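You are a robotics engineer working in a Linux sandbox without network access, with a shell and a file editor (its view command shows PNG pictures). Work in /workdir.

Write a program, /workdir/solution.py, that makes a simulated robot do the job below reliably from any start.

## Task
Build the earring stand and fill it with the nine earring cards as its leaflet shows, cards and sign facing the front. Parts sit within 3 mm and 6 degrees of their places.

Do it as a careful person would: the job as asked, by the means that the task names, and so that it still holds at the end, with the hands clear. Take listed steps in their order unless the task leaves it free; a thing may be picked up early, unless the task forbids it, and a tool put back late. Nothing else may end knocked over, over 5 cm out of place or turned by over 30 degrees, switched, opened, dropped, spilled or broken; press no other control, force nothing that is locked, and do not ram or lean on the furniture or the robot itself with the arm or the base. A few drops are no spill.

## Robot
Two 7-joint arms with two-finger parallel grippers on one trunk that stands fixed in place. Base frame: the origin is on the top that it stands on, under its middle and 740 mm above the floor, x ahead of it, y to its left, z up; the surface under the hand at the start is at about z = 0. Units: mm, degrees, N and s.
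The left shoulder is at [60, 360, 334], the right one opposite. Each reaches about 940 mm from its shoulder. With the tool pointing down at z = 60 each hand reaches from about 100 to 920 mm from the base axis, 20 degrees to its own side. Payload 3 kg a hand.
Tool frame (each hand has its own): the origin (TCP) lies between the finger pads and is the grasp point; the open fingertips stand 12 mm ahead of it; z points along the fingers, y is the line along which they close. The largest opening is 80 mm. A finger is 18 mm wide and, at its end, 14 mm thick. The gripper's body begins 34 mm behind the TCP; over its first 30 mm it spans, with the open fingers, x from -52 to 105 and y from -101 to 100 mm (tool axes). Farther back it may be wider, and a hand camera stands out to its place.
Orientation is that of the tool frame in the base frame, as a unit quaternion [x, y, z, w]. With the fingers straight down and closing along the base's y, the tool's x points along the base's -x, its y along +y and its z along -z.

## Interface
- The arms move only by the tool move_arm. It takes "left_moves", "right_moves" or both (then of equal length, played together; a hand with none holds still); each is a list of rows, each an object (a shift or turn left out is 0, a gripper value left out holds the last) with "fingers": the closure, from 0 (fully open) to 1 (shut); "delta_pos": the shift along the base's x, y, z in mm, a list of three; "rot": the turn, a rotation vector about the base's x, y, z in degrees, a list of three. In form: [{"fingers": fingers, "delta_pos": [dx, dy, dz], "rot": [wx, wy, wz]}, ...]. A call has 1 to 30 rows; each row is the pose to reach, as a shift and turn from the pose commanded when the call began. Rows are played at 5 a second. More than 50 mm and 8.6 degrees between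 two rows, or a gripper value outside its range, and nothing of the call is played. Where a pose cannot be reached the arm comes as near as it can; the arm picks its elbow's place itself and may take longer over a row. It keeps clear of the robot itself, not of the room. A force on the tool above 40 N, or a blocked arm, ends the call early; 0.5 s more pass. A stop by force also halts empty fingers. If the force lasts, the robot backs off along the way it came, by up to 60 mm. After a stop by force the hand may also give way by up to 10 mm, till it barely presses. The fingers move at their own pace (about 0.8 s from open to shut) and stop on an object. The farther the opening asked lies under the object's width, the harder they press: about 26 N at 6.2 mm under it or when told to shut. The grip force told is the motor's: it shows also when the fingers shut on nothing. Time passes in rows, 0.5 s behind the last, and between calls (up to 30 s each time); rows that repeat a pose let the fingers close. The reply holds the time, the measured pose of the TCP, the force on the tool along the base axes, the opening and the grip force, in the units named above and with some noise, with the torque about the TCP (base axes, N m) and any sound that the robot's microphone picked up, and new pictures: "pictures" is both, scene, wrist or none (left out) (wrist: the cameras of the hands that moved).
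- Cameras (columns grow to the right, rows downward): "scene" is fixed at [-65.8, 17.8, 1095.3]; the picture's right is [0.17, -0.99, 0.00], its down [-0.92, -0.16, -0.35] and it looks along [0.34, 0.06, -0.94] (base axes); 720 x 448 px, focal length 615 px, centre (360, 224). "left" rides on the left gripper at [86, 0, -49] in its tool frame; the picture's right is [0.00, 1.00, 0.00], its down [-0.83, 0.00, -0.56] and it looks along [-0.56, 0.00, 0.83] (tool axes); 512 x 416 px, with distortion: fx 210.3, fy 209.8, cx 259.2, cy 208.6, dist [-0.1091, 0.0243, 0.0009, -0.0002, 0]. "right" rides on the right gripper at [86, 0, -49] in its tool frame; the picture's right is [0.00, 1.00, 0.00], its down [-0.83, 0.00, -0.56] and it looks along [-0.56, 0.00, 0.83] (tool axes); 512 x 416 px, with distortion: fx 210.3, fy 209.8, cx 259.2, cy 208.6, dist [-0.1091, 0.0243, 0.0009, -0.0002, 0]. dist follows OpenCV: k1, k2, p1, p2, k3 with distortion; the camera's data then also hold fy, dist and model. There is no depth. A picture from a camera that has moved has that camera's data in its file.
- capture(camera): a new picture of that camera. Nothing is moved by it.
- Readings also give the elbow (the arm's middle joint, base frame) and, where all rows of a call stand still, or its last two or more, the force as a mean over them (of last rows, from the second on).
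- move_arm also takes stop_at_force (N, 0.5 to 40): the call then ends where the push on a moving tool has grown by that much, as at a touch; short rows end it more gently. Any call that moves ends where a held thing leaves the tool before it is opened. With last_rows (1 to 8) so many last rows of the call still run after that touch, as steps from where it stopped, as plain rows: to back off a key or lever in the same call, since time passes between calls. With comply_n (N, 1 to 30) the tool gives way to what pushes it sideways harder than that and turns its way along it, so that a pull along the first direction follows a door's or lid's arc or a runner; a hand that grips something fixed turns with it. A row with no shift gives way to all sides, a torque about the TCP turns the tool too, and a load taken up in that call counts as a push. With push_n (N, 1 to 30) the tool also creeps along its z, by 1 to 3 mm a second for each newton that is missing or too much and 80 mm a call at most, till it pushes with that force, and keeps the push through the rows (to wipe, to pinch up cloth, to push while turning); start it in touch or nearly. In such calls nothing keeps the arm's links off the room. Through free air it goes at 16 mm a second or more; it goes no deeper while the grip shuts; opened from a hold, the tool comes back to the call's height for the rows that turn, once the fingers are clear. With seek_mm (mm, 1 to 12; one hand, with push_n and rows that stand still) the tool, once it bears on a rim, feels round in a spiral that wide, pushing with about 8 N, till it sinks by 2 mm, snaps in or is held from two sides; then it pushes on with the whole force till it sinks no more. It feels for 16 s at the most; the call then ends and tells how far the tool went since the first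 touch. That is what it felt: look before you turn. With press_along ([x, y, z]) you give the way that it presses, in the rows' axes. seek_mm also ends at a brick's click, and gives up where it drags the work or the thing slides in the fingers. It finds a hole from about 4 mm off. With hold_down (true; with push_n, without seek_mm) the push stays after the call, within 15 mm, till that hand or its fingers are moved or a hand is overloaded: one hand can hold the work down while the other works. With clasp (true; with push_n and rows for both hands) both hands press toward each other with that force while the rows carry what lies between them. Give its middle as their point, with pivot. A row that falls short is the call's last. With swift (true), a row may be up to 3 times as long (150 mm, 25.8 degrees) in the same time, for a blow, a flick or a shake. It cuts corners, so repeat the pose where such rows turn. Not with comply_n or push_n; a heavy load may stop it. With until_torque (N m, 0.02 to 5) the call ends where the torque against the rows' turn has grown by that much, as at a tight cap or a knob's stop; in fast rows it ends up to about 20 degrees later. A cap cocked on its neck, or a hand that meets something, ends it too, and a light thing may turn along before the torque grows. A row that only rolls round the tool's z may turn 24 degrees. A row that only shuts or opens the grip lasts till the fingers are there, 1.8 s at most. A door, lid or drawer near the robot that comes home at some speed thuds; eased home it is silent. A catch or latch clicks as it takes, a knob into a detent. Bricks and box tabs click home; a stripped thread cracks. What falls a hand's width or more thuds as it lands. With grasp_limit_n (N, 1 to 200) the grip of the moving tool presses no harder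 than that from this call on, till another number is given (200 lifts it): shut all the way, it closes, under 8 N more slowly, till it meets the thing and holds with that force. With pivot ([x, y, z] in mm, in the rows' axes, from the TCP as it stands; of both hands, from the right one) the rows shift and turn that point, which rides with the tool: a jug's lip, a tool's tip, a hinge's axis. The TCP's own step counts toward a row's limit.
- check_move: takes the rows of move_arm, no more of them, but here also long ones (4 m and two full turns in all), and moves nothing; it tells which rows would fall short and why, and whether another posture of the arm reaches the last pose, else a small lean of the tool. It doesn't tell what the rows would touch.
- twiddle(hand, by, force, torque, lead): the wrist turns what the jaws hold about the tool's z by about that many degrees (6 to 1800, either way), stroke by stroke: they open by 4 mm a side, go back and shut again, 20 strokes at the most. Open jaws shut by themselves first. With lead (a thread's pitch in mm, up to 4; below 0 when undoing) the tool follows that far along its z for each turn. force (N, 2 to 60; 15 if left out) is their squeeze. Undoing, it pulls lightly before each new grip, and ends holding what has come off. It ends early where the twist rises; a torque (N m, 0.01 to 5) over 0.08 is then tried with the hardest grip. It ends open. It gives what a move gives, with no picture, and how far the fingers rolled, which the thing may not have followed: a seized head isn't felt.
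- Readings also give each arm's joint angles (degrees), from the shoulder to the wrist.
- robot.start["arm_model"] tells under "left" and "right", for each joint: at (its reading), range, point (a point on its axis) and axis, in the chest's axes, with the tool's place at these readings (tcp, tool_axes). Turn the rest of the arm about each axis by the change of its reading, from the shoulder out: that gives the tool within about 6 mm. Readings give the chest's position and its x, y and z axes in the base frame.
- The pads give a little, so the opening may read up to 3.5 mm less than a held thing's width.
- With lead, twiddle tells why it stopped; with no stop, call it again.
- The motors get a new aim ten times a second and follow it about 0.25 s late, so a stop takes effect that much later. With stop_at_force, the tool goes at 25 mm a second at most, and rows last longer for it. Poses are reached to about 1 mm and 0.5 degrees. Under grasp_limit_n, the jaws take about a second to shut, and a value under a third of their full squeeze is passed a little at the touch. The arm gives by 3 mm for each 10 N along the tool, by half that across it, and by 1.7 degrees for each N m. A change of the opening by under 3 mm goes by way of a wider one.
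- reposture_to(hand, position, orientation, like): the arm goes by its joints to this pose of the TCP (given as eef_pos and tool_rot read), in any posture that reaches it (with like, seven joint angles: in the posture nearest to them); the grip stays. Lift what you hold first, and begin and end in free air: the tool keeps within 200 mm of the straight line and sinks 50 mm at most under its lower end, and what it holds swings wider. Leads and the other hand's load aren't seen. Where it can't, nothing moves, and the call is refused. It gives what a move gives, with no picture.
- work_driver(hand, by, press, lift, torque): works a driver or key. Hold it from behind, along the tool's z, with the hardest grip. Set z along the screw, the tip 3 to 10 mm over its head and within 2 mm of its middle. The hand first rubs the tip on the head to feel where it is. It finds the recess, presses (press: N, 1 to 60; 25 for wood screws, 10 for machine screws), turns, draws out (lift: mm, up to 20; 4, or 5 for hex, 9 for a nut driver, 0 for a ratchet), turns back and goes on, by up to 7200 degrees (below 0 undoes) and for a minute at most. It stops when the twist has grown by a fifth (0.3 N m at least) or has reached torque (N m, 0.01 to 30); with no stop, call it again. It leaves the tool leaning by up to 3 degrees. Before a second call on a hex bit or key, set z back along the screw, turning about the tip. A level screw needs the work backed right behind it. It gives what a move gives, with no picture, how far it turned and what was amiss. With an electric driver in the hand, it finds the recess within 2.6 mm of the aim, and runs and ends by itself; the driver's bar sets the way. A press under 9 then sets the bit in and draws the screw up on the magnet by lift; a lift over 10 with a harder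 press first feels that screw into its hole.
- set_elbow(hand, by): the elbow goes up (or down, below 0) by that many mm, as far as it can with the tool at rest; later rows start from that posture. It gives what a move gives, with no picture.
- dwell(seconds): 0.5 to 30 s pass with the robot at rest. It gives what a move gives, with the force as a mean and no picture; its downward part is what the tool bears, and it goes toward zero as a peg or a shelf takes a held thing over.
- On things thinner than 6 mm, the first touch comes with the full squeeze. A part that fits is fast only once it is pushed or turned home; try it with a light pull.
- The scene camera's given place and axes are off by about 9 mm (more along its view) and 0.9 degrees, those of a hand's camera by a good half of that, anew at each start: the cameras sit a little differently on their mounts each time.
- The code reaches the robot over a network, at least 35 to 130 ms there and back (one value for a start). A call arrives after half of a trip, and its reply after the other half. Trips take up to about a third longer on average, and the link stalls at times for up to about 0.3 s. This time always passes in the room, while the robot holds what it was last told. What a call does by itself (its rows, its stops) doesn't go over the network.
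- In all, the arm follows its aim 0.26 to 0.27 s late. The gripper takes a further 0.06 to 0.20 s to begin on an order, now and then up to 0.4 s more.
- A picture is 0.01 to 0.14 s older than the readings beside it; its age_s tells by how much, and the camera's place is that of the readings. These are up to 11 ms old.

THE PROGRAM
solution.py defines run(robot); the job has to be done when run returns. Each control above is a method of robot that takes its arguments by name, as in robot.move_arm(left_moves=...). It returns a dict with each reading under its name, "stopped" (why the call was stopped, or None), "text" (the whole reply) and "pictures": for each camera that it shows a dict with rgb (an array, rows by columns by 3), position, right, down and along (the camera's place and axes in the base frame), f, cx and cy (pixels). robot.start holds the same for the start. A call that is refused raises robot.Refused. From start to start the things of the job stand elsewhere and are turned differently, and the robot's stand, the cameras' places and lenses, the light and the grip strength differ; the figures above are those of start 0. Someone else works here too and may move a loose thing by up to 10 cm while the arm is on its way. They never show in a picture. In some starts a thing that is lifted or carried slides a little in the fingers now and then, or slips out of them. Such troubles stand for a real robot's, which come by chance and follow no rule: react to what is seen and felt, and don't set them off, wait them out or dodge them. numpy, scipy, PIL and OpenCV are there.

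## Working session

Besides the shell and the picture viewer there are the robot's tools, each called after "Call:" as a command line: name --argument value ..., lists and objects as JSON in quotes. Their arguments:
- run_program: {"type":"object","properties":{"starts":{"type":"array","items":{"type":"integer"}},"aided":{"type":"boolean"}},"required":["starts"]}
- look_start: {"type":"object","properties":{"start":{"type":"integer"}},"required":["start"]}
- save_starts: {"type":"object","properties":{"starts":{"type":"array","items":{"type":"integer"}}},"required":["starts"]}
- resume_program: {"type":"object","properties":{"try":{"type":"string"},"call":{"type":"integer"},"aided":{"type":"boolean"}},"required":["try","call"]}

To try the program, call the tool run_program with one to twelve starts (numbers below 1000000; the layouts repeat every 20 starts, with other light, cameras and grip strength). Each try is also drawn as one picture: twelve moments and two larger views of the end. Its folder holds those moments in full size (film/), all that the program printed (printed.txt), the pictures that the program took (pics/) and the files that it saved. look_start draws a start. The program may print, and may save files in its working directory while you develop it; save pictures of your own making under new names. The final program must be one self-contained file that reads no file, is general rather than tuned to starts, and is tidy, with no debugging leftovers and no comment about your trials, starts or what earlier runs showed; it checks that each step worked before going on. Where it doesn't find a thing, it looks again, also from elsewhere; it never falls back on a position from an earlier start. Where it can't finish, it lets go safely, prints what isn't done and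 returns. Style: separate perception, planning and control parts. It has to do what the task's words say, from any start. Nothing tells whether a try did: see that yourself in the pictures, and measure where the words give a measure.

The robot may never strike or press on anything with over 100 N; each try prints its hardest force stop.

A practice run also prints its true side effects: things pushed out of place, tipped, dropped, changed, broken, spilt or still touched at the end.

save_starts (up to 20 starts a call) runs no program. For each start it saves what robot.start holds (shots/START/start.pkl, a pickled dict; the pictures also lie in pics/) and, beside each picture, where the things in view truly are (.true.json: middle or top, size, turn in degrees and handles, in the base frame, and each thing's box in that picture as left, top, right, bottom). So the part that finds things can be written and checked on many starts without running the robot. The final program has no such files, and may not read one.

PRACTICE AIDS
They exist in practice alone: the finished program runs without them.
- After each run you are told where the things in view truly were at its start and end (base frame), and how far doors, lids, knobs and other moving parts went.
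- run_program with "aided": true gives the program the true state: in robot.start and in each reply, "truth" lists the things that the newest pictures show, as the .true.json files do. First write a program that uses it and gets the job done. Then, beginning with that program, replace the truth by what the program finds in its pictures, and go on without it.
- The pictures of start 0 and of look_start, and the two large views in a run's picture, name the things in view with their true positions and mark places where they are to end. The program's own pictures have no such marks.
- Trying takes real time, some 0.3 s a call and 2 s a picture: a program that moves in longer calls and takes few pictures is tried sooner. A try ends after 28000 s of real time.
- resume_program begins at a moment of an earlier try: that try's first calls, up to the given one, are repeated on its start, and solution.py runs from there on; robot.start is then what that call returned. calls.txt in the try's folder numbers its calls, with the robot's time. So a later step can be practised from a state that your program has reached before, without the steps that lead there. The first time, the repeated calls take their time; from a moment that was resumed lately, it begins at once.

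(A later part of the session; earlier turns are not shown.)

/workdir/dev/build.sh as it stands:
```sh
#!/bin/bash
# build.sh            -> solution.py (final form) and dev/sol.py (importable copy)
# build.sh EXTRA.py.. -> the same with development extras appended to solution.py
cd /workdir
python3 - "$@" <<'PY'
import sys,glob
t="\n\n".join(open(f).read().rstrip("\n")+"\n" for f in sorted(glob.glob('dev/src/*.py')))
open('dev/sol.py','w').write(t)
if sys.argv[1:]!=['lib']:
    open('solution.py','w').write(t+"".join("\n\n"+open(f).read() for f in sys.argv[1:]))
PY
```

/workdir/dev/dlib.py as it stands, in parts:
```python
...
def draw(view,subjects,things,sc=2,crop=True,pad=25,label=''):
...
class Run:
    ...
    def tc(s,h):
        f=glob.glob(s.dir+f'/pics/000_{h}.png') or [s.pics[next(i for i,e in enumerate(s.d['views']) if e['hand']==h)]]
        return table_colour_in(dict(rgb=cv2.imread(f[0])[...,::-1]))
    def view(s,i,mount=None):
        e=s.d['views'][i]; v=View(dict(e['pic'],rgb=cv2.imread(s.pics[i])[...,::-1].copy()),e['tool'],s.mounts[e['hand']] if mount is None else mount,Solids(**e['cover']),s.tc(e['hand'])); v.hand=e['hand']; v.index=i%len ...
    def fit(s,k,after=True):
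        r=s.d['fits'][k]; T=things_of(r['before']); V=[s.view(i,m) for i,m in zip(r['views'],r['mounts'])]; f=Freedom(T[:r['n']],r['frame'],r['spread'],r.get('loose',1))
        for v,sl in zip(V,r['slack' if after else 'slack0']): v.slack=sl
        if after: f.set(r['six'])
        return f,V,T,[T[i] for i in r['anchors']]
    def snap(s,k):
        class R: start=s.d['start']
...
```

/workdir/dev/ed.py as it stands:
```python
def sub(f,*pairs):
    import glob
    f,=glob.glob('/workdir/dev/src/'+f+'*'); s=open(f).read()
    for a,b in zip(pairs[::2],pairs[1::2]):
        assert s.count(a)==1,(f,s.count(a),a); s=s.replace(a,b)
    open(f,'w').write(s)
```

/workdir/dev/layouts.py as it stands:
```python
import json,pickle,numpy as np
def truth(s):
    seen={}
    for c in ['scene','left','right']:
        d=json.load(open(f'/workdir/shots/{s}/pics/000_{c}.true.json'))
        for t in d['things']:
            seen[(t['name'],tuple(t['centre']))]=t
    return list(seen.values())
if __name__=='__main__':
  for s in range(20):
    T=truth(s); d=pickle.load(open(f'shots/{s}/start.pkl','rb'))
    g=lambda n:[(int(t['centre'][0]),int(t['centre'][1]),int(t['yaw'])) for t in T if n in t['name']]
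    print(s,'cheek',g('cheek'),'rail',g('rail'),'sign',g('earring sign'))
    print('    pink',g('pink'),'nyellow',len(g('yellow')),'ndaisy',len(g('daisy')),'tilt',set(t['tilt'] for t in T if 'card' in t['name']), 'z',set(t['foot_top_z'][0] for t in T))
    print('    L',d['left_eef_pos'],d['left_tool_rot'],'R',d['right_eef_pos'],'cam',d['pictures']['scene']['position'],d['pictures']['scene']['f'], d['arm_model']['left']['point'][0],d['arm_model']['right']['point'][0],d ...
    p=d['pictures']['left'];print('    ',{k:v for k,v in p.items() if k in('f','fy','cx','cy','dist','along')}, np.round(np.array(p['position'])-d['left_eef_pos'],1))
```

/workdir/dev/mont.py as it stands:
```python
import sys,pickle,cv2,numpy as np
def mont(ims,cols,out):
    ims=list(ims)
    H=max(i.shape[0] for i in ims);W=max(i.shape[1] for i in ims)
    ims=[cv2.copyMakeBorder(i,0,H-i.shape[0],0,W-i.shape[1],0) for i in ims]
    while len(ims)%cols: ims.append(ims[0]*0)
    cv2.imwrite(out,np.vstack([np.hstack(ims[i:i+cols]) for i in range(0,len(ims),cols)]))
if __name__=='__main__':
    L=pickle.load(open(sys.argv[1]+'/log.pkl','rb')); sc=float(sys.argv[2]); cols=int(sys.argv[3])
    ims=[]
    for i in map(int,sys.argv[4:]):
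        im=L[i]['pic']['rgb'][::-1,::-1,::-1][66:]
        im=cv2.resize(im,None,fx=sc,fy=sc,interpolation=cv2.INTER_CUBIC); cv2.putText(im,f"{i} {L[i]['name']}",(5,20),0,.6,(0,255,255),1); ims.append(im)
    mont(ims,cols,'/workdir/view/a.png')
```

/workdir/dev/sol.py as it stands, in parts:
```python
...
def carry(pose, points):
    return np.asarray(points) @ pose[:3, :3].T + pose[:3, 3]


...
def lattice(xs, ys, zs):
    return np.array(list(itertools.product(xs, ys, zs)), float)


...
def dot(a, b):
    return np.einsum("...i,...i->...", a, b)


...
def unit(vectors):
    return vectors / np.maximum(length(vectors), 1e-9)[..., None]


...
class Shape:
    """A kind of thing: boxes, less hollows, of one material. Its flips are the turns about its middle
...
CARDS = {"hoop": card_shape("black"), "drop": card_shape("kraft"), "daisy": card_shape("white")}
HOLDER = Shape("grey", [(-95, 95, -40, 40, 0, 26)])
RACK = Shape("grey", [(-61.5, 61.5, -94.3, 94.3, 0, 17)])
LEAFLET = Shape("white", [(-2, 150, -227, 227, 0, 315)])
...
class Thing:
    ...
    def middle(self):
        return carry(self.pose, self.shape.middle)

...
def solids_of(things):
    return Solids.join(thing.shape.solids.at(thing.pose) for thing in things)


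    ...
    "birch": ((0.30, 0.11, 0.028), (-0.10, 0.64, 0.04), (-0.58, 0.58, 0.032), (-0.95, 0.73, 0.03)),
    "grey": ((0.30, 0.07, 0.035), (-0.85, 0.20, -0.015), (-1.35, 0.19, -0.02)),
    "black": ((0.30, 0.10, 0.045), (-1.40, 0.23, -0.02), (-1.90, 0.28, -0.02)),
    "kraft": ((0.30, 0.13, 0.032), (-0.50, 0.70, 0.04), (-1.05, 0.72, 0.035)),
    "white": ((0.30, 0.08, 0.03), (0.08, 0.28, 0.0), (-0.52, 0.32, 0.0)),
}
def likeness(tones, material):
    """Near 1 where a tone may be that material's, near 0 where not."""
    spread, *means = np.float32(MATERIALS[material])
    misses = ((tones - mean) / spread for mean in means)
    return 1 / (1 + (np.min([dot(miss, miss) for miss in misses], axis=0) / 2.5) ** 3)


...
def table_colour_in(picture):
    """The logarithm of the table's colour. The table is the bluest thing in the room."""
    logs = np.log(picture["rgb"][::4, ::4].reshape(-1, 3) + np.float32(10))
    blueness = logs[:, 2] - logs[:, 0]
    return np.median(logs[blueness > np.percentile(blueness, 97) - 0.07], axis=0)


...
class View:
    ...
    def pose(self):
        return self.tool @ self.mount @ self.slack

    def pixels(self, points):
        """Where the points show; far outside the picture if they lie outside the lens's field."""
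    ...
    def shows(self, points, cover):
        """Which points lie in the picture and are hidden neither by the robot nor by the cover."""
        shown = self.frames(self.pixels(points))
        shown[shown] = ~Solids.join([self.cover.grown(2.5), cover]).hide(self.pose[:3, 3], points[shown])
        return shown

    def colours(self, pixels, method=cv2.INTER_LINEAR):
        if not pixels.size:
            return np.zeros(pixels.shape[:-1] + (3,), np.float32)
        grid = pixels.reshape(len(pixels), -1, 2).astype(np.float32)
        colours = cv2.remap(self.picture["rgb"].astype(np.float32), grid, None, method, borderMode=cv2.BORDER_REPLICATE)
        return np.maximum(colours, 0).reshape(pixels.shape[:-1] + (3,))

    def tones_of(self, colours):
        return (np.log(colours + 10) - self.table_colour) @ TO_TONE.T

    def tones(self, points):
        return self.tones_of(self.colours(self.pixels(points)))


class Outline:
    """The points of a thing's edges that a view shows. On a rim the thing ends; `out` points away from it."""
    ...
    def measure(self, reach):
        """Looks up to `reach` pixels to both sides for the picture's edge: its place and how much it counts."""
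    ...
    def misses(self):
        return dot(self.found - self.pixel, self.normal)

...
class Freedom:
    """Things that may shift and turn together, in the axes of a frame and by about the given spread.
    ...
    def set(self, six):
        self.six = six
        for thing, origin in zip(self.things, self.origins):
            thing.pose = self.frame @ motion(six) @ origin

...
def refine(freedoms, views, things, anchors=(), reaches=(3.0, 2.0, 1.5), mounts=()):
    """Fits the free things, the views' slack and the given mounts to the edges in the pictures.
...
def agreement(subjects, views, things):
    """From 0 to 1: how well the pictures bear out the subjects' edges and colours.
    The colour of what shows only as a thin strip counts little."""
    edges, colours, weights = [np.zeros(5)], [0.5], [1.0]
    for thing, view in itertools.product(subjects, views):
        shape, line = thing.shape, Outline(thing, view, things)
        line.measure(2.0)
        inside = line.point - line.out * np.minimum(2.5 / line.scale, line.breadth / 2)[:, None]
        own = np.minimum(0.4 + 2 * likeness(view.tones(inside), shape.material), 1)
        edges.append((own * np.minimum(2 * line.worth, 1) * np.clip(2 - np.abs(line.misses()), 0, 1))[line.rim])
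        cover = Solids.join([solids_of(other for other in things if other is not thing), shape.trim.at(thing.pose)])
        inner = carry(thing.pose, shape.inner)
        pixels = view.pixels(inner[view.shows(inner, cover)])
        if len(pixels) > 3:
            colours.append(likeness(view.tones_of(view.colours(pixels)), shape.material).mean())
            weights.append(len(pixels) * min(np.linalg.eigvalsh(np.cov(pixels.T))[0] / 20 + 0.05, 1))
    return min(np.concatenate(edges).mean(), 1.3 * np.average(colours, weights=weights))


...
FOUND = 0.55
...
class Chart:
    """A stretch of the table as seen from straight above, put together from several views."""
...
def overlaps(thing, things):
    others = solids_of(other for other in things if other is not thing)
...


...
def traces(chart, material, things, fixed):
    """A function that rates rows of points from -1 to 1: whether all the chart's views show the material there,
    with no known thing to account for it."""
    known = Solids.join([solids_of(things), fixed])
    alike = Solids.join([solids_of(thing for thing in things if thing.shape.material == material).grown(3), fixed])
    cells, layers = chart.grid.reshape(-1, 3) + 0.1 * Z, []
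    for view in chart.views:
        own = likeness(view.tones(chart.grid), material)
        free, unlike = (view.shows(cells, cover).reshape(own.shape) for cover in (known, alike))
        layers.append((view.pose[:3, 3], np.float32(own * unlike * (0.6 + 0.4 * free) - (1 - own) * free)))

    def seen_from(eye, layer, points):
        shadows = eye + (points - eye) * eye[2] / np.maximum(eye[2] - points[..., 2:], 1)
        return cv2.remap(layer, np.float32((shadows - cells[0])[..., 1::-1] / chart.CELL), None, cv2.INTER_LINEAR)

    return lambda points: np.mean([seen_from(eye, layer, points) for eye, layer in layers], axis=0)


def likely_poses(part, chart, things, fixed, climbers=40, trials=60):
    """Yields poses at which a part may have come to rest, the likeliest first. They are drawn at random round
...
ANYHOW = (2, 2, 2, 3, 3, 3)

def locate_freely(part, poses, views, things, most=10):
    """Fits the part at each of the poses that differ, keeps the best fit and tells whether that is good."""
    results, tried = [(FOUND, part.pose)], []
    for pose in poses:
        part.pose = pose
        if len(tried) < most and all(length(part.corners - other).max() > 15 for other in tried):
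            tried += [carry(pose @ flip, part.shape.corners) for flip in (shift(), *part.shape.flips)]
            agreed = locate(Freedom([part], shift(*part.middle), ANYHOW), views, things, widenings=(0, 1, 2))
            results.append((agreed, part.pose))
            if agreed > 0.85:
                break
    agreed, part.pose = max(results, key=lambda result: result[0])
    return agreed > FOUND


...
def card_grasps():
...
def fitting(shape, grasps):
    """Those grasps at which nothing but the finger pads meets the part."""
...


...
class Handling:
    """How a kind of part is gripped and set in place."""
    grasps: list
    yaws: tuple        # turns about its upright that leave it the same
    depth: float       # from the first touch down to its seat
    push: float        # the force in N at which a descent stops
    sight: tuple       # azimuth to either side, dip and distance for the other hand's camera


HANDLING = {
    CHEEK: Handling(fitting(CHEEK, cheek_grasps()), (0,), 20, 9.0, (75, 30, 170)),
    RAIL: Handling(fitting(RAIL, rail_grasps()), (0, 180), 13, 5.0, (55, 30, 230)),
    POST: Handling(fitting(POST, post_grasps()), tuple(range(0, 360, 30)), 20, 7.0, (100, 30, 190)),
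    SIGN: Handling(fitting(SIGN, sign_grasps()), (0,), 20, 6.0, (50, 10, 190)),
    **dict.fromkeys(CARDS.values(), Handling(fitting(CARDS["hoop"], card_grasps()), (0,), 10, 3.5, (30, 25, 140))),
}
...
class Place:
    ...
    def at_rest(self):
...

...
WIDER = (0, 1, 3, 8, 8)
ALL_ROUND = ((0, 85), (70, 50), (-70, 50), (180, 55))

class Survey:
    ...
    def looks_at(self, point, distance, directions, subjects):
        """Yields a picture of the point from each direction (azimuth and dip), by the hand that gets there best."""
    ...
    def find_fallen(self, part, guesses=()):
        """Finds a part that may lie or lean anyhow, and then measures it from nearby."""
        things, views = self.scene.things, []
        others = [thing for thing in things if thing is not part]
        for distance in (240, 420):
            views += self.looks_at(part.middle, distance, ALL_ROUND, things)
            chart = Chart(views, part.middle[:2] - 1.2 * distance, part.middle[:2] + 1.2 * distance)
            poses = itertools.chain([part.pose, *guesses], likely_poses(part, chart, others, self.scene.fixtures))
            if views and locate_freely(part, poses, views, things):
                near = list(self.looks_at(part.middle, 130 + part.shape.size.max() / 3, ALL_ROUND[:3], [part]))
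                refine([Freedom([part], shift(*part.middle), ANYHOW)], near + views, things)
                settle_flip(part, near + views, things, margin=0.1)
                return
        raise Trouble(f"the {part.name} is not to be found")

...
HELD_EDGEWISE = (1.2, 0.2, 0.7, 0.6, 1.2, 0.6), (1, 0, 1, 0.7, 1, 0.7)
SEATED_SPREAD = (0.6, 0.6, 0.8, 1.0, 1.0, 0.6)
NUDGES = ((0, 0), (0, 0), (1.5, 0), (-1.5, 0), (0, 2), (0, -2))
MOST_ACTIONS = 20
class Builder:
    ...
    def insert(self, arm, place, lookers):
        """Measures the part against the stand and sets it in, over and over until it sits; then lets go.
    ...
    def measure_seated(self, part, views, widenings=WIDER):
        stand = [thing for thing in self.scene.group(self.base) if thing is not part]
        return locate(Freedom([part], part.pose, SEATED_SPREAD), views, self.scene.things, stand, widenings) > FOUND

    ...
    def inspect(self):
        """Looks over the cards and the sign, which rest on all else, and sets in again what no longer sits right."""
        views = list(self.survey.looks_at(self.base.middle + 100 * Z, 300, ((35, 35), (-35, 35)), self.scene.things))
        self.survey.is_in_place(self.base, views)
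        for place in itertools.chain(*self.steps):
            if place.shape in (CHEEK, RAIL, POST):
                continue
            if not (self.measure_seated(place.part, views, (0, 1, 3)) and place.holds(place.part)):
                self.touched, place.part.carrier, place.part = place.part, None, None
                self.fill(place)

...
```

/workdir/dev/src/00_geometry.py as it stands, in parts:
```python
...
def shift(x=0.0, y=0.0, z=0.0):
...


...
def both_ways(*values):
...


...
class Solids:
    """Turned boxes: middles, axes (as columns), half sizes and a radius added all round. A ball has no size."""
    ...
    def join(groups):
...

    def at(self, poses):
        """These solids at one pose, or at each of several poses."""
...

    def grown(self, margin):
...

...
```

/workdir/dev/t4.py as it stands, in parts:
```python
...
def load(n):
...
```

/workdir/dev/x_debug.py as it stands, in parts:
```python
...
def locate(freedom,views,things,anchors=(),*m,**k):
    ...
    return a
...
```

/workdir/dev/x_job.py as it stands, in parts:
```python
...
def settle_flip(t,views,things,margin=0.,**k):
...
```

View /workdir/view/a.png

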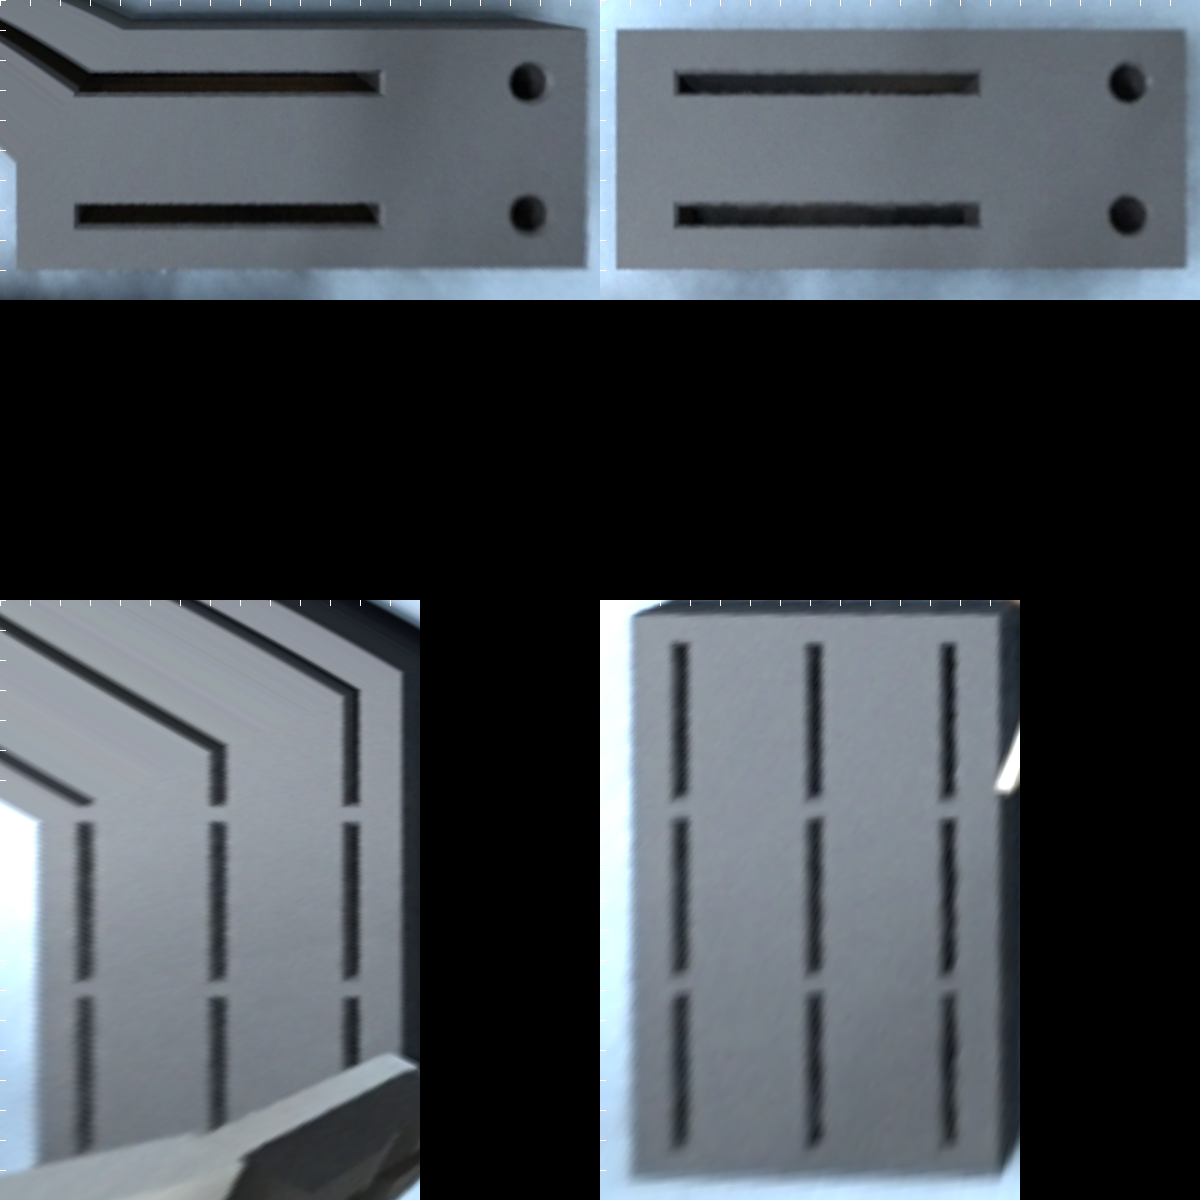

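```bash
cd /workdir && dev/py - <<'E'
import sys; sys.path.insert(0,'dev')
from ed import sub
sub('10','''HOLDER = Shape("grey", [(-95, 95, -40, 40, 0, 26)])
RACK = Shape("grey", [(-61.5, 61.5, -94.3, 94.3, 0, 17)])''',
'''HOLDER = Shape("grey", [(-95, 95, -40, 40, 0, 26)], trim=[(-75, 82, y - 4, y + 4, 25.9, 26) for y in both_ways(22)])
RACK = Shape("grey", [(-61.5, 61.5, -94.3, 94.3, 0, 17)], trim=[(x - 3, x + 3, -86, 86, 16.9, 17) for x in both_ways(0, 45)])''')
sub('21','''edges, colours, weights = [np.zeros(5)], [0.5], [1.0]''','''edges, colours, weights = [np.zeros(5 * max(len(views) - 1, 1))], [0.5], [1.0]''',
'''    The colour of what shows only as a thin strip counts little."""''','''    A few points prove little, and neither does the colour of what shows only as a thin strip."""''')
sub('22','''    alike = Solids.join([solids_of(thing for thing in things if thing.shape.material == material).grown(3), fixed])
''','''    alike = [[t.shape.solids] if t.shape.material == material else [t.shape.trim, t.shape.hollows] for t in things]
    alike = Solids.join([fixed] + [Solids.join(solids).at(thing.pose).grown(2) for thing, solids in zip(things, alike)])
''',
'''def locate_freely(part, poses, views, things, most=10):
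    """Fits the part at each of the poses that differ, keeps the best fit and tells whether that is good."""
    results, tried = [(FOUND, part.pose)], []
''','''def best_fits(part, poses, views, things, most=10):
    """Fits the part at each of the poses that differ. Returns the poses of the good fits, the best first."""
    results, tried, before = [], [], part.pose
''','''    agreed, part.pose = max(results, key=lambda result: result[0])
    return agreed > FOUND''','''    part.pose = before
    return [pose for agreed, pose in sorted(results, key=lambda result: -result[0]) if agreed > FOUND]''')
sub('50','ALL_ROUND = ((0, 85), (70, 50), (-70, 50), (180, 55))','ALL_ROUND = ((0, 85), (50, 50), (-50, 50), (180, 55))',
'''        """Finds a part that may lie or lean anyhow, and then measures it from nearby."""
        things, views = self.scene.things, []
''','''        """Finds a part that may lie or lean anyhow. A pose is believed once pictures from nearby bear it out."""
        things, views, before = self.scene.things, [], part.pose
''','''            if views and locate_freely(part, poses, views, things):
                near = list(self.looks_at(part.middle, 130 + part.shape.size.max() / 3, ALL_ROUND[:3], [part]))
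                refine([Freedom([part], shift(*part.middle), ANYHOW)], near + views, things)
                settle_flip(part, near + views, things, margin=0.1)
                return
''','''            for part.pose in views and best_fits(part, poses, views, things)[:3]:
                near = list(self.looks_at(part.middle, 130 + part.shape.size.max() / 3, ALL_ROUND[:3], [part]))
                if locate(Freedom([part], shift(*part.middle), ANYHOW), near + views[-4:], things, widenings=(0, 1)) > FOUND:
                    settle_flip(part, near + views, things, margin=0.1)
                    return
            part.pose = before
''')
sub('32','''    sight: tuple       # azimuth to either side, dip and distance for the other hand's camera
''','''    sight: tuple       # azimuth to either side, dip and distance for the other hand's camera
    play: tuple = (0.6, 0.6, 0.8, 1.0, 1.0, 0.6)     # how far it may shift and turn in its seat
''','''Handling(fitting(CARDS["hoop"], card_grasps()), (0,), 10, 3.5, (30, 25, 140))),''','''Handling(fitting(CARDS["hoop"], card_grasps()), (0,), 10, 3.5, (30, 25, 140),
                                             (0.6, 0.8, 0.8, 1.0, 3.0, 0.8))),''')
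sub('51','SEATED_SPREAD = (0.6, 0.6, 0.8, 1.0, 1.0, 0.6)\n','',
'''        return locate(Freedom([part], part.pose, SEATED_SPREAD), views, self.scene.things, stand, widenings) > FOUND''',
'''        return locate(Freedom([part], part.pose, HANDLING[part.shape].play), views, self.scene.things, stand, widenings) > FOUND''',
'''                continue
            if not (self.measure_seated''','''                continue
            place.part.pose = place.at_rest()
            if not (self.measure_seated''')
E
grep -n "locate_freely" -r dev/*.py dev/src; dev/build.sh dev/x_debug.py dev/x_job.py; cat dev/src/00_geometry.py | sed -n 1,184p | grep -n "def \|^class \|^import\|^from" | cut -c1-150
```

```text
dev/sol.py:884:def locate_freely(part, poses, views, things, most=10):
dev/sol.py:1934:            if views and locate_freely(part, poses, views, things):
6:import collections
7:import contextlib
8:import functools
9:import heapq
10:import itertools
11:from dataclasses import dataclass, field, replace
13:import cv2
14:import numpy as np
15:from scipy.spatial.transform import Rotation
23:class Trouble(Exception):
31:def pose_of(position, rotation=None):
39:def shift(x=0.0, y=0.0, z=0.0):
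43:def turn(x=0.0, y=0.0, z=0.0):
47:def motion(six):
52:def six_of(pose):
56:def inverse(pose):
60:def carry(pose, points):
64:def apart(a, b):
70:def between(a, b, share):
75:def spun(pose, degrees):
80:def turn_about(point, x=0.0, y=0.0, z=0.0):
84:def lattice(xs, ys, zs):
88:def both_ways(*values):
92:def heading(pose):
96:def dot(a, b):
100:def length(vectors):
104:def unit(vectors):
109:class Solids:
117:    def boxes(spans):
124:    def balls(rows):
130:    def join(groups):
134:    def at(self, poses):
141:    def grown(self, margin):
144:    def distances(self, points):
149:    def gaps(self, others, enough):
170:    def hide(self, eye, points):
```

```bash
cd /workdir && dev/py - <<'E'
import sys; sys.path.insert(0,'dev')
from dlib import *
r=Run('26_44')
sc,places,p=r.snap(55)
part=[t for t in sc.things if t.shape is p.shape and t.carrier is None][0]
V=[r.view(i) for i in range(110,114)]
t=time.time()
chart=Chart(V,part.middle[:2]-288,part.middle[:2]+288)
others=[t for t in sc.things if t is not part]
L=list(itertools.islice(likely_poses(part,chart,others,sc.fixtures),8))
for q in L: print(carry(q,part.shape.middle),q[:3,0])
print(time.time()-t)
for q in best_fits(part,[part.pose,p.at_rest(),*L],V,sc.things):
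    part.pose=q; print(part.middle,agreement([part],V,sc.things))
f,V,T,A=r.fit(143)
f.things[0].pose=p.at_rest()
print(locate(Freedom(f.things,f.things[0].pose,HANDLING[p.shape].play),V,T,A,(0,1,3)))
E
```

```text
[ 431.27 -228.95   19.83] [ 0.06  0.85 -0.52]
[ 435.34 -224.35   27.29] [-0.03 -0.82  0.57]
[ 433.06 -222.62   29.84] [-0.04 -0.85  0.53]
[ 428.58 -224.33   26.35] [ 0.02  0.86 -0.52]
[ 439.22 -224.74   26.94] [-0.02 -0.82  0.57]
[ 428.98 -217.52   37.28] [ 0.01 -0.83  0.55]
[ 390.31 -217.88   31.2 ] [ 0.09  0.84 -0.53]
[ 426.99 -217.16   37.17] [-0.01  0.82 -0.58]
1.2759008407592773
[ 434.96 -223.55   29.43] 0.5648456628715143
0.45873755092744706
```

```bash
cd /workdir && dev/py - <<'E'
import sys; sys.path.insert(0,'dev')
from dlib import *
r=Run('26_44')
sc,places,p=r.snap(55)
f,V,T,A=r.fit(143)
t=f.things[0]; t.pose=p.at_rest()
refine([Freedom([t],t.pose,HANDLING[p.shape].play)],V,T,A)
V+=[r.view(i) for i in range(110,114)]
ims=[]
for v in V:
    cover=Solids.join([solids_of(o for o in T if o is not t),t.shape.trim.at(t.pose)])
    inner=carry(t.pose,t.shape.inner); px=v.pixels(inner[v.shows(inner,cover)])
    if len(px): 
        tn=v.tones_of(v.colours(px)); print(v.index,v.hand,len(px),np.median(v.colours(px),0),np.median(tn,0),np.exp(v.table_colour)-10,np.exp(table_colour_in(v.picture))-10,agreement([t],[v],T))
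    ims.append(draw(v,[t],T,sc=3))
hb=next(t for t in T if t.name=='parts block')
for v in V:
    pts=carry(hb.pose,lattice(range(-80,81,10),(-32,0,32),[26])); pts=pts[v.shows(pts+Z,solids_of(T))]
    if len(pts): print(v.index,'block',np.median(v.tones(pts),0))
mont(ims[:5],3,'view/a.png')
E
```

```text
108 left 38 [40.9  38.88 37.78] [-0.86  0.26 -0.02] [ 95.32 107.48 117.6 ] [ 96. 109. 120.] 0.4267189939816793
109 left 38 [40.11 37.95 37.54] [-0.96  0.25 -0.02] [104.29 117.48 128.47] [115. 130. 143.] 0.49566027323404954
110 right 54 [28.63 28.66 25.23] [-1.13  0.34  0.  ] [ 92.59 109.13 124.58] [103. 122. 138.] 0.599795771540531
111 right 31 [37.37 39.98 43.04] [-0.87  0.15 -0.  ] [ 93.49 110.18 125.76] [105. 124. 141.] 0.411243088440135
112 left 34 [45.82 43.25 42.93] [-0.85  0.24 -0.02] [103.07 116.12 126.99] [113. 127. 139.] 0.4312130156213076
108 block [-0.6   0.15 -0.02]
109 block [-0.58  0.14 -0.02]
110 block [-0.59  0.16 -0.01]
112 block [-0.61  0.17 -0.02]
113 block [-0.56  0.16 -0.02]
```

View /workdir/view/a.png

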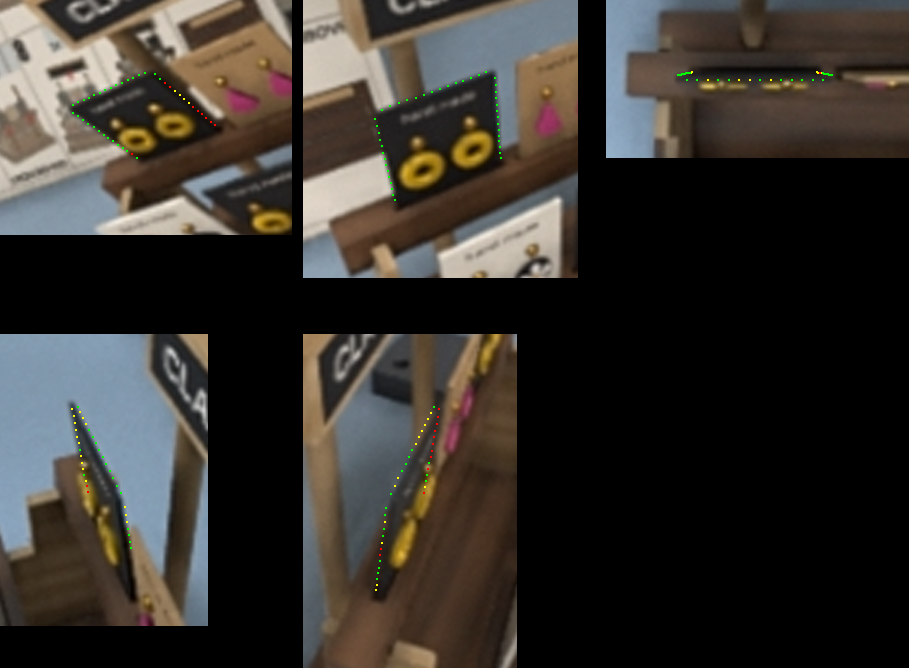

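```bash
cd /workdir && ls -d runs/*/dbg.pkl | awk -F/ '{printf $2" "}'; echo; cat dev/c1.py; cat dev/c2.py; ls dev
```

```text
011_start19 011_start2 012_start0 012_start1 012_start3 012_start4 012_start5 012_start6 012_start7 012_start8 012_start9 013_start10 013_start11 013_start12 013_start13 013_start14 013_start15 013_start16 013_start17 013_start18 014_start3 014_start7 015_start3 015_start7 016_start1 016_start11 016_start3 016_start4 016_start6 016_start9 017_start10 017_start16 017_start17 017_start19 017_start21 017_start26 017_start3 017_start31 017_start4 017_start5 017_start8 017_start9 019_start19 024_start40 024_start42 024_start43 024_start51 024_start54 024_start57 025_start41 025_start42 025_start45 025_start51 025_start52 025_start53 025_start54 025_start55 026_start44 
from dlib import *
import warnings; warnings.simplefilter('ignore')
rows=[]; VI={}
for d in sorted(glob.glob('/workdir/runs/*/dbg.pkl')):
    n='%d_%s'%(int(d.split('/')[-2][:3]),d.split('/')[-2].split('start')[1])
    if int(n.split('_')[0]) not in (13,16,17,19,24): continue
    try: r=Run(n)
    except Exception as e: print(n,e); continue
    seen=set()
    for k,fr in list(enumerate(r.d['fits']))[::-1]:
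        if fr['agreed']<.3 or all((i,fr['before'][0][0]) in seen for i in fr['views']): continue
        try: f,V,T,A=r.fit(k)
        except Exception as e: print(n,k,e); break
        for v in V:
            if (n,v.index) not in VI: VI[n,v.index]=(v.hand,v.picture['rgb'][4::8,4::8].copy(),v.table_colour)
            for t in f.things:
                key=(v.index,t.name) if t is f.things[0] else (v.index,t.name,tuple(t.middle.round(-1)))
                if key in seen: continue
                seen.add(key)
                l=Outline(t,v,T)
                if l.rim.sum()<15: continue
                l.measure(2.); e=(np.minimum(2*l.worth,1)*(abs(l.misses())<1.5))[l.rim].mean()
                inner=carry(t.pose,t.shape.inner); inner=inner[v.shows(inner,solids_of(o for o in T if o is not t))]
                if e>.8 and len(inner)>8:
                    ray=v.pose[:3,3]-t.middle
                    rows.append(dict(run=n,view=v.index,name=t.name,mat=t.shape.material,logs=np.log(v.colours(v.pixels(inner))+10),face=dot(unit(ray),t.pose[:3,0]),dist=length(ray)))
    print(n,len(rows),end='; ',flush=True)
pickle.dump((rows,VI),open('/workdir/dev/colours.pkl','wb'))
from dlib import *
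rows,VI=pickle.load(open('/workdir/dev/colours.pkl','rb'))
first={}
for (n,i),(h,im,tc) in sorted(VI.items(),key=lambda e:e[0][1]): first.setdefault((n,h),[]).append(tc)
first={k:np.median(v[:3],0) for k,v in first.items()}
def refs(n,i):
    h,im,tc=VI[n,i]; c=first[n,h]; logs=np.log(im.reshape(-1,3)+10.); t=(logs-c)@TO_TONE.T
    m=(np.abs(t[:,1])<.09)&(np.abs(t[:,2])<.04)
    p=lambda q:np.percentile(np.r_[t[m,0],np.zeros(10)],q)
    return dict(cur=tc,const=c,half=c+(tc-c).mean()/2,p50=c+p(50),p85=c+p(85),p95=c+p(95),hp85=c+.6*p(85),mean=c+0.5*(logs.mean()-4.75),nmean=c-0.3*(logs.mean()-4.75))
R={k:refs(*k) for k in VI}
if __name__=='__main__':
  for mat in ('walnut','birch','black','kraft','white','grey'):
    rr=[r for r in rows if r['mat']==mat and ('card' not in r['name'] or mat=='grey' or abs(r['face'])>.45)]
    print(mat,len(rr),end=': ')
    for key in R[next(iter(R))]:
        t=np.array([np.median((r['logs']-R[r['run'],r['view']][key])@TO_TONE.T,0) for r in rr])
        print(key,'%.2f/%.2f'%(t[:,0].std(),np.diff(np.percentile(t[:,0],(1,99)))[0]),end=' ')
        if key in('cur','const'): print('w%.3f'%t[:,1].std(),end=' ')
    print()
b1.py
build.sh
c1.py
c2.py
cal0.py
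cal1.py
cal6.pkl
cal_cam.npy
cal_eef.npy
cal_mix.npy
colours.pkl
dlib.py
ed.py
ev.py
fr.py
gaps.py
lay.py
layouts.py
mont.py
o2.py
ortho.py
py
sol.py
src
src_024
src_old1
t1.py
t10.py
t11.py
t12.py
t13.py
t2.py
t3.py
t4.py
t5.py
t6.py
t7.py
t8.py
t9.py
x_debug.py
x_job.py
x_one.py
x_probe.py
x_survey.py
x_tmp.py
xlib.py
```

```bash
cd /workdir && cat > dev/c3.py <<'E'
from dlib import *
import warnings; warnings.simplefilter('ignore')
rows=[]
for n in sys.argv[1:]:
    r=Run(n); seen=set(); R=[]
    for k,fr in list(enumerate(r.d['fits']))[::-1]:
        if fr['agreed']<.3 or all((i,fr['before'][0][0]) in seen for i in fr['views']): continue
        f,V,T,A=r.fit(k)
        for v in V:
            for t in f.things:
                key=(v.index,t.name) if t is f.things[0] else (v.index,t.name,tuple(t.middle.round(-1)))
                if key in seen: continue
                seen.add(key)
                l=Outline(t,v,T)
                if l.rim.sum()<15: continue
                l.measure(2.); e=(np.minimum(2*l.worth,1)*(abs(l.misses())<1.5))[l.rim].mean()
                inner=carry(t.pose,t.shape.inner); inner=inner[v.shows(inner,Solids.join([solids_of(o for o in T if o is not t),t.shape.trim.at(t.pose)]))]
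                ray=v.pose[:3,3]-t.middle; face=dot(unit(ray),t.pose[:3,0])
                if e>.7 and len(inner)>8 and (t.shape not in CARDS.values() or abs(face)>.4):
                    tn=v.tones(inner); R.append(dict(run=n,view=v.index,name=t.name,mat=t.shape.material,tone=np.median(tn,0),like=likeness(tn,t.shape.material).mean(),tones=tn))
    s=n+' table %s '%(np.exp(r.tc('left'))-10).round()
    for m in ('walnut','birch','grey','black','kraft','white'):
        t=np.array([[*q['tone'],q['like']] for q in R if q['mat']==m])
        if len(t): s+='%s %.2f/%.2f/%.2f w%.2f L%.2f| '%(m[:2],*np.percentile(t[:,0],(3,50,97)),np.median(t[:,1]),np.percentile(t[:,3],3))
    print(s,flush=True); rows+=R
pickle.dump(rows,open('/workdir/dev/colours3.pkl','wb'))
E
dev/py dev/c3.py 26_44 24_40 24_42 24_43 24_51 24_54 24_57 25_41 25_45 25_52 25_53 25_55 17_10 17_16 17_21 17_26 17_31 17_4 17_8 17_9 19_19
```

```text
26_44 table [ 94. 106. 116.] wa -1.13/-0.75/-0.50 w0.68 L0.45| bi -1.02/-0.42/0.02 w0.65 L0.78| gr -1.26/-0.92/-0.48 w0.19 L0.65| bl -1.79/-1.39/-0.84 w0.25 L0.30| kr -0.96/-0.66/-0.04 w0.75 L0.63| wh -0.86/-0.26/0.30 w0.32 L0.36| 
24_40 table [100. 117. 129.] wa -1.38/-0.96/-0.50 w0.64 L0.56| bi -1.06/-0.52/0.05 w0.63 L0.79| gr -1.27/-0.81/-0.61 w0.20 L0.48| bl -2.03/-1.39/-1.17 w0.23 L0.43| kr -1.00/-0.84/-0.48 w0.72 L0.79| wh -0.67/-0.39/0.04 w0.28 L0.61| 
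24_42 table [106. 123. 137.] wa -0.99/-0.45/-0.37 w0.58 L0.74| bi -0.98/-0.63/0.05 w0.66 L0.91| gr -1.19/-0.87/-0.71 w0.17 L0.61| bl -1.68/-1.68/-1.67 w0.18 L0.80| kr -0.83/-0.83/-0.83 w0.70 L0.81| wh -0.90/-0.90/-0.90 w0.29 L0.72| 
24_43 table [120. 145. 163.] wa -1.47/-0.93/-0.50 w0.65 L0.55| bi -1.08/-0.54/0.03 w0.64 L0.70| gr -1.27/-0.81/-0.51 w0.19 L0.47| bl -2.19/-1.58/-1.18 w0.23 L0.56| kr -1.18/-0.79/-0.42 w0.73 L0.73| wh -0.73/-0.46/0.04 w0.29 L0.39| 
24_51 table [158. 173. 189.] wa -1.33/-0.87/-0.46 w0.66 L0.60| bi -0.95/-0.50/-0.10 w0.63 L0.69| gr -1.19/-0.90/-0.58 w0.18 L0.77| bl -1.97/-1.40/-1.03 w0.23 L0.55| kr -1.19/-0.73/-0.43 w0.70 L0.77| wh -0.60/-0.28/-0.11 w0.29 L0.68| 
24_54 table [101. 121. 142.] wa -1.32/-0.94/-0.51 w0.67 L0.49| bi -1.09/-0.78/-0.04 w0.71 L0.58| gr -1.39/-0.93/-0.71 w0.18 L0.67| bl -1.84/-1.58/-1.18 w0.26 L0.62| kr -0.86/-0.79/-0.36 w0.75 L0.75| wh -0.34/-0.19/0.09 w0.29 L0.87| 
24_57 table [ 98. 121. 143.] wa -1.40/-0.96/-0.49 w0.68 L0.50| bi -1.07/-0.46/0.02 w0.65 L0.77| gr -1.09/-0.81/-0.50 w0.18 L0.43| bl -1.91/-1.37/-0.75 w0.23 L0.36| kr -1.27/-0.76/-0.21 w0.72 L0.58| wh -0.75/-0.22/-0.01 w0.29 L0.31| 
25_41 table [ 92. 110. 129.] wa -1.05/-0.54/-0.29 w0.63 L0.55| bi -0.02/0.08/0.15 w0.64 L0.95| gr -1.02/-0.82/-0.75 w0.26 L0.50| bl -1.52/-1.52/-1.51 w0.34 L0.72| kr -0.76/-0.74/-0.72 w0.79 L0.53| wh -0.30/-0.29/-0.28 w0.31 L0.66| 
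25_45 table [137. 159. 177.] wa -1.01/-0.59/-0.29 w0.62 L0.48| bi -0.26/0.03/0.13 w0.62 L0.91| gr -0.99/-0.81/-0.45 w0.28 L0.40| bl -1.70/-1.66/-1.62 w0.19 L0.70| kr -0.89/-0.87/-0.84 w0.71 L0.64| wh -0.41/-0.39/-0.36 w0.30 L0.65| 
25_52 table [115. 135. 147.] wa -1.09/-0.57/-0.35 w0.61 L0.74| bi -0.13/0.06/0.14 w0.65 L0.92| gr -1.12/-0.80/-0.68 w0.20 L0.44| bl -1.70/-1.69/-1.65 w0.20 L0.42| kr -0.86/-0.85/-0.84 w0.79 L0.40| wh -0.39/-0.37/-0.35 w0.32 L0.63| 
25_53 table [ 94. 109. 118.] wa -1.02/-0.58/-0.34 w0.63 L0.59| bi -0.47/-0.26/0.09 w0.66 L0.65| gr -0.99/-0.82/-0.79 w0.20 L0.92| bl -1.62/-1.62/-1.62 w0.30 L0.81| kr -0.80/-0.78/-0.77 w0.79 L0.66| wh -0.29/-0.29/-0.29 w0.36 L0.75| 
25_55 table [128. 153. 177.] wa -1.08/-0.56/-0.30 w0.60 L0.48| bi -0.04/0.10/0.13 w0.62 L0.91| gr -0.85/-0.68/-0.65 w0.21 L0.52| bl -1.58/-1.58/-1.58 w0.20 L0.79| kr -0.74/-0.74/-0.74 w0.73 L0.77| wh -0.25/-0.25/-0.25 w0.30 L0.84| 
17_10 table [ 93. 110. 120.] wa -1.30/-0.80/-0.40 w0.68 L0.51| bi -0.97/-0.47/0.05 w0.66 L0.81| gr -1.27/-0.87/-0.60 w0.20 L0.46| bl -1.76/-1.27/0.10 w0.24 L0.39| kr -1.11/-0.64/-0.37 w0.73 L0.74| wh -0.36/0.05/0.20 w0.29 L0.86| 
17_16 table [104. 121. 141.] wa -1.19/-0.80/-0.48 w0.66 L0.63| bi -0.82/-0.64/0.00 w0.65 L0.85| gr -1.36/-0.87/-0.78 w0.19 L0.47| bl -1.64/-1.40/-1.27 w0.16 L0.82| kr -0.85/-0.82/-0.39 w0.71 L0.68| wh -0.32/-0.31/-0.31 w0.29 L0.74| 
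17_21 table [ 95. 117. 140.] wa -1.20/-0.80/-0.34 w0.67 L0.72| bi -0.85/-0.48/0.03 w0.65 L0.84| gr -1.25/-0.88/-0.73 w0.21 L0.45| bl -1.72/-1.71/-1.69 w0.21 L0.76| kr -0.86/-0.86/-0.85 w0.75 L0.66| wh -0.40/-0.38/-0.35 w0.33 L0.71| 
17_26 table [105. 122. 133.] wa -1.36/-0.90/-0.44 w0.68 L0.57| bi -1.12/-0.49/-0.07 w0.65 L0.65| gr -1.43/-0.94/-0.51 w0.20 L0.51| bl -1.87/-1.52/-1.24 w0.24 L0.61| kr -1.10/-0.77/-0.32 w0.73 L0.63| wh -0.70/-0.37/0.13 w0.29 L0.52| 
17_31 table [103. 116. 132.] wa -1.02/-0.73/-0.36 w0.61 L0.76| bi -0.85/-0.53/-0.06 w0.63 L0.85| gr -1.34/-0.85/-0.63 w0.20 L0.38| 
17_4 table [109. 121. 135.] wa -1.35/-0.94/-0.49 w0.65 L0.58| bi -1.05/-0.64/-0.27 w0.63 L0.80| gr -1.31/-0.85/-0.68 w0.17 L0.46| bl -1.82/-1.53/-1.30 w0.18 L0.57| kr -1.37/-0.86/-0.48 w0.69 L0.63| wh -0.88/-0.27/0.06 w0.24 L0.57| 
17_8 table [103. 117. 133.] wa -1.31/-0.91/-0.53 w0.69 L0.59| bi -1.00/-0.50/-0.11 w0.66 L0.72| gr -1.35/-1.06/-0.52 w0.21 L0.51| bl -1.80/-1.51/-1.29 w0.24 L0.44| kr -0.91/-0.79/-0.39 w0.77 L0.58| wh -0.58/-0.36/0.19 w0.31 L0.62| 
17_9 table [111. 134. 153.] wa -1.11/-0.81/-0.35 w0.66 L0.68| bi -0.87/-0.61/0.02 w0.65 L0.85| gr -1.41/-0.95/-0.41 w0.21 L0.38| bl -1.69/-1.67/-1.64 w0.27 L0.81| kr -0.88/-0.85/-0.82 w0.76 L0.71| wh -0.39/-0.38/-0.37 w0.32 L0.73| 
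19_19 table [104. 122. 132.] wa -1.14/-0.66/-0.32 w0.63 L0.52| bi -0.55/-0.18/0.04 w0.67 L0.80| gr -1.32/-1.19/-0.98 w0.22 L0.49| bl -1.80/-1.74/-1.56 w0.21 L0.75| kr -1.43/-0.89/-0.70 w0.74 L0.55| wh -0.88/-0.41/-0.38 w0.32 L0.69| 
```

```bash
cd /workdir && dev/py - <<'E'
import sys; sys.path.insert(0,'dev')
from ed import sub
sub('20','''(-0.85, 0.20, -0.015), (-1.35, 0.19, -0.02)),''','''(-0.72, 0.19, -0.015), (-1.28, 0.19, -0.02)),''',
'''(-1.40, 0.23, -0.02), (-1.90, 0.28, -0.02)),''','''(-1.12, 0.23, -0.02), (-1.50, 0.23, -0.02), (-1.90, 0.28, -0.02)),''',
'''(-0.50, 0.70, 0.04), (-1.05, 0.72, 0.035)),''','''(-0.45, 0.71, 0.04), (-1.05, 0.73, 0.035)),''',
'''(0.08, 0.28, 0.0), (-0.52, 0.32, 0.0)),''','''(0.05, 0.28, 0.0), (-0.58, 0.31, 0.0)),''')
sub('22','''    """Fits the part at each of the poses that differ. Returns the poses of the good fits, the best first."""
''','''    """Fits the part at each of the poses that differ. Returns the poses of the good fits, the best first.
    Only a part that stands on edge may reach into another thing, which then has a slot there."""
''','''            results.append((agreed, part.pose))
            if agreed > 0.85:
                break
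''','''            if abs(part.pose[2, part.shape.size.argmin()]) < 0.3 or not overlaps(part, things):
                results.append((agreed, part.pose))
                if agreed > 0.85:
                    break
''')
sub('00','import collections\n','')
E
grep -n "collections" dev/src/*.py; dev/build.sh dev/x_debug.py dev/x_job.py; dev/py - <<'E'
import sys; sys.path.insert(0,'dev')
from dlib import *
rows=pickle.load(open('/workdir/dev/colours3.pkl','rb'))
for m in ('walnut','birch','grey','black','kraft','white'):
    L=np.array([likeness(q['tones'],m).mean() for q in rows if q['mat']==m]); print(m,len(L),np.percentile(L,(0.5,2,5,50)), (L<.45).sum())
bad=[q for q in rows if q['mat'] in('black','white','kraft') and likeness(q['tones'],q['mat']).mean()<.45]
for q in bad: print(q['run'],q['view'],q['name'],q['tone'],len(q['tones']),end='; ')
E
```

```text
walnut 2395 [0.41 0.5  0.57 0.85] 24
birch 1355 [0.42 0.69 0.79 0.94] 8
grey 216 [0.36 0.39 0.43 0.9 ] 15
black 422 [0.29 0.48 0.61 0.83] 6
kraft 310 [0.45 0.59 0.66 0.94] 2
white 308 [0.28 0.39 0.56 0.94] 10
26_44 104 daisy card [-0.49  0.44  0.01] 56; 26_44 104 daisy card [-0.48  0.46  0.01] 43; 26_44 100 daisy card [-0.75  0.43 -0.  ] 18; 24_40 43 hoop card [-1.35  0.43  0.01] 31; 24_43 107 daisy card [-0.74  0.43 -0.  ] 45; 24_43 97 daisy card [-0.7   0.45 -0.  ] 62; 24_43 76 daisy card [-0.42  0.2   0.  ] 40; 24_57 116 daisy card [-0.59  0.48  0.01] 41; 24_57 111 hoop card [-0.15  0.69  0.04] 26; 24_57 111 daisy card [-0.82  0.47  0.02] 11; 25_52 0 hoop card [-1.65  0.4   0.02] 54; 25_52 0 drop card [-0.84  0.83  0.06] 54; 17_10 74 hoop card [ 0.1   0.25 -0.  ] 11; 17_10 72 hoop card [0.1  0.25 0.  ] 11; 17_26 98 daisy card [-0.57  0.44 -0.  ] 48; 17_8 87 daisy card [-0.57  0.44  0.01] 36; 17_8 41 hoop card [-1.9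   0.43  0.01] 22; 17_8 41 drop card [-0.87  0.85  0.04] 54; 
```

```bash
cd /workdir && dev/py - <<'E'
import sys; sys.path.insert(0,'dev')
from ed import sub
sub('20','''(0.05, 0.28, 0.0), (-0.58, 0.31, 0.0)),''','''(0.05, 0.28, 0.0), (-0.52, 0.29, 0.0), (-0.70, 0.41, 0.0)),''')
E
dev/build.sh dev/x_debug.py dev/x_job.py; dev/py -c "import sys; sys.path.insert(0,'dev'); import sol; print('ok')"
```

```text
ok
```

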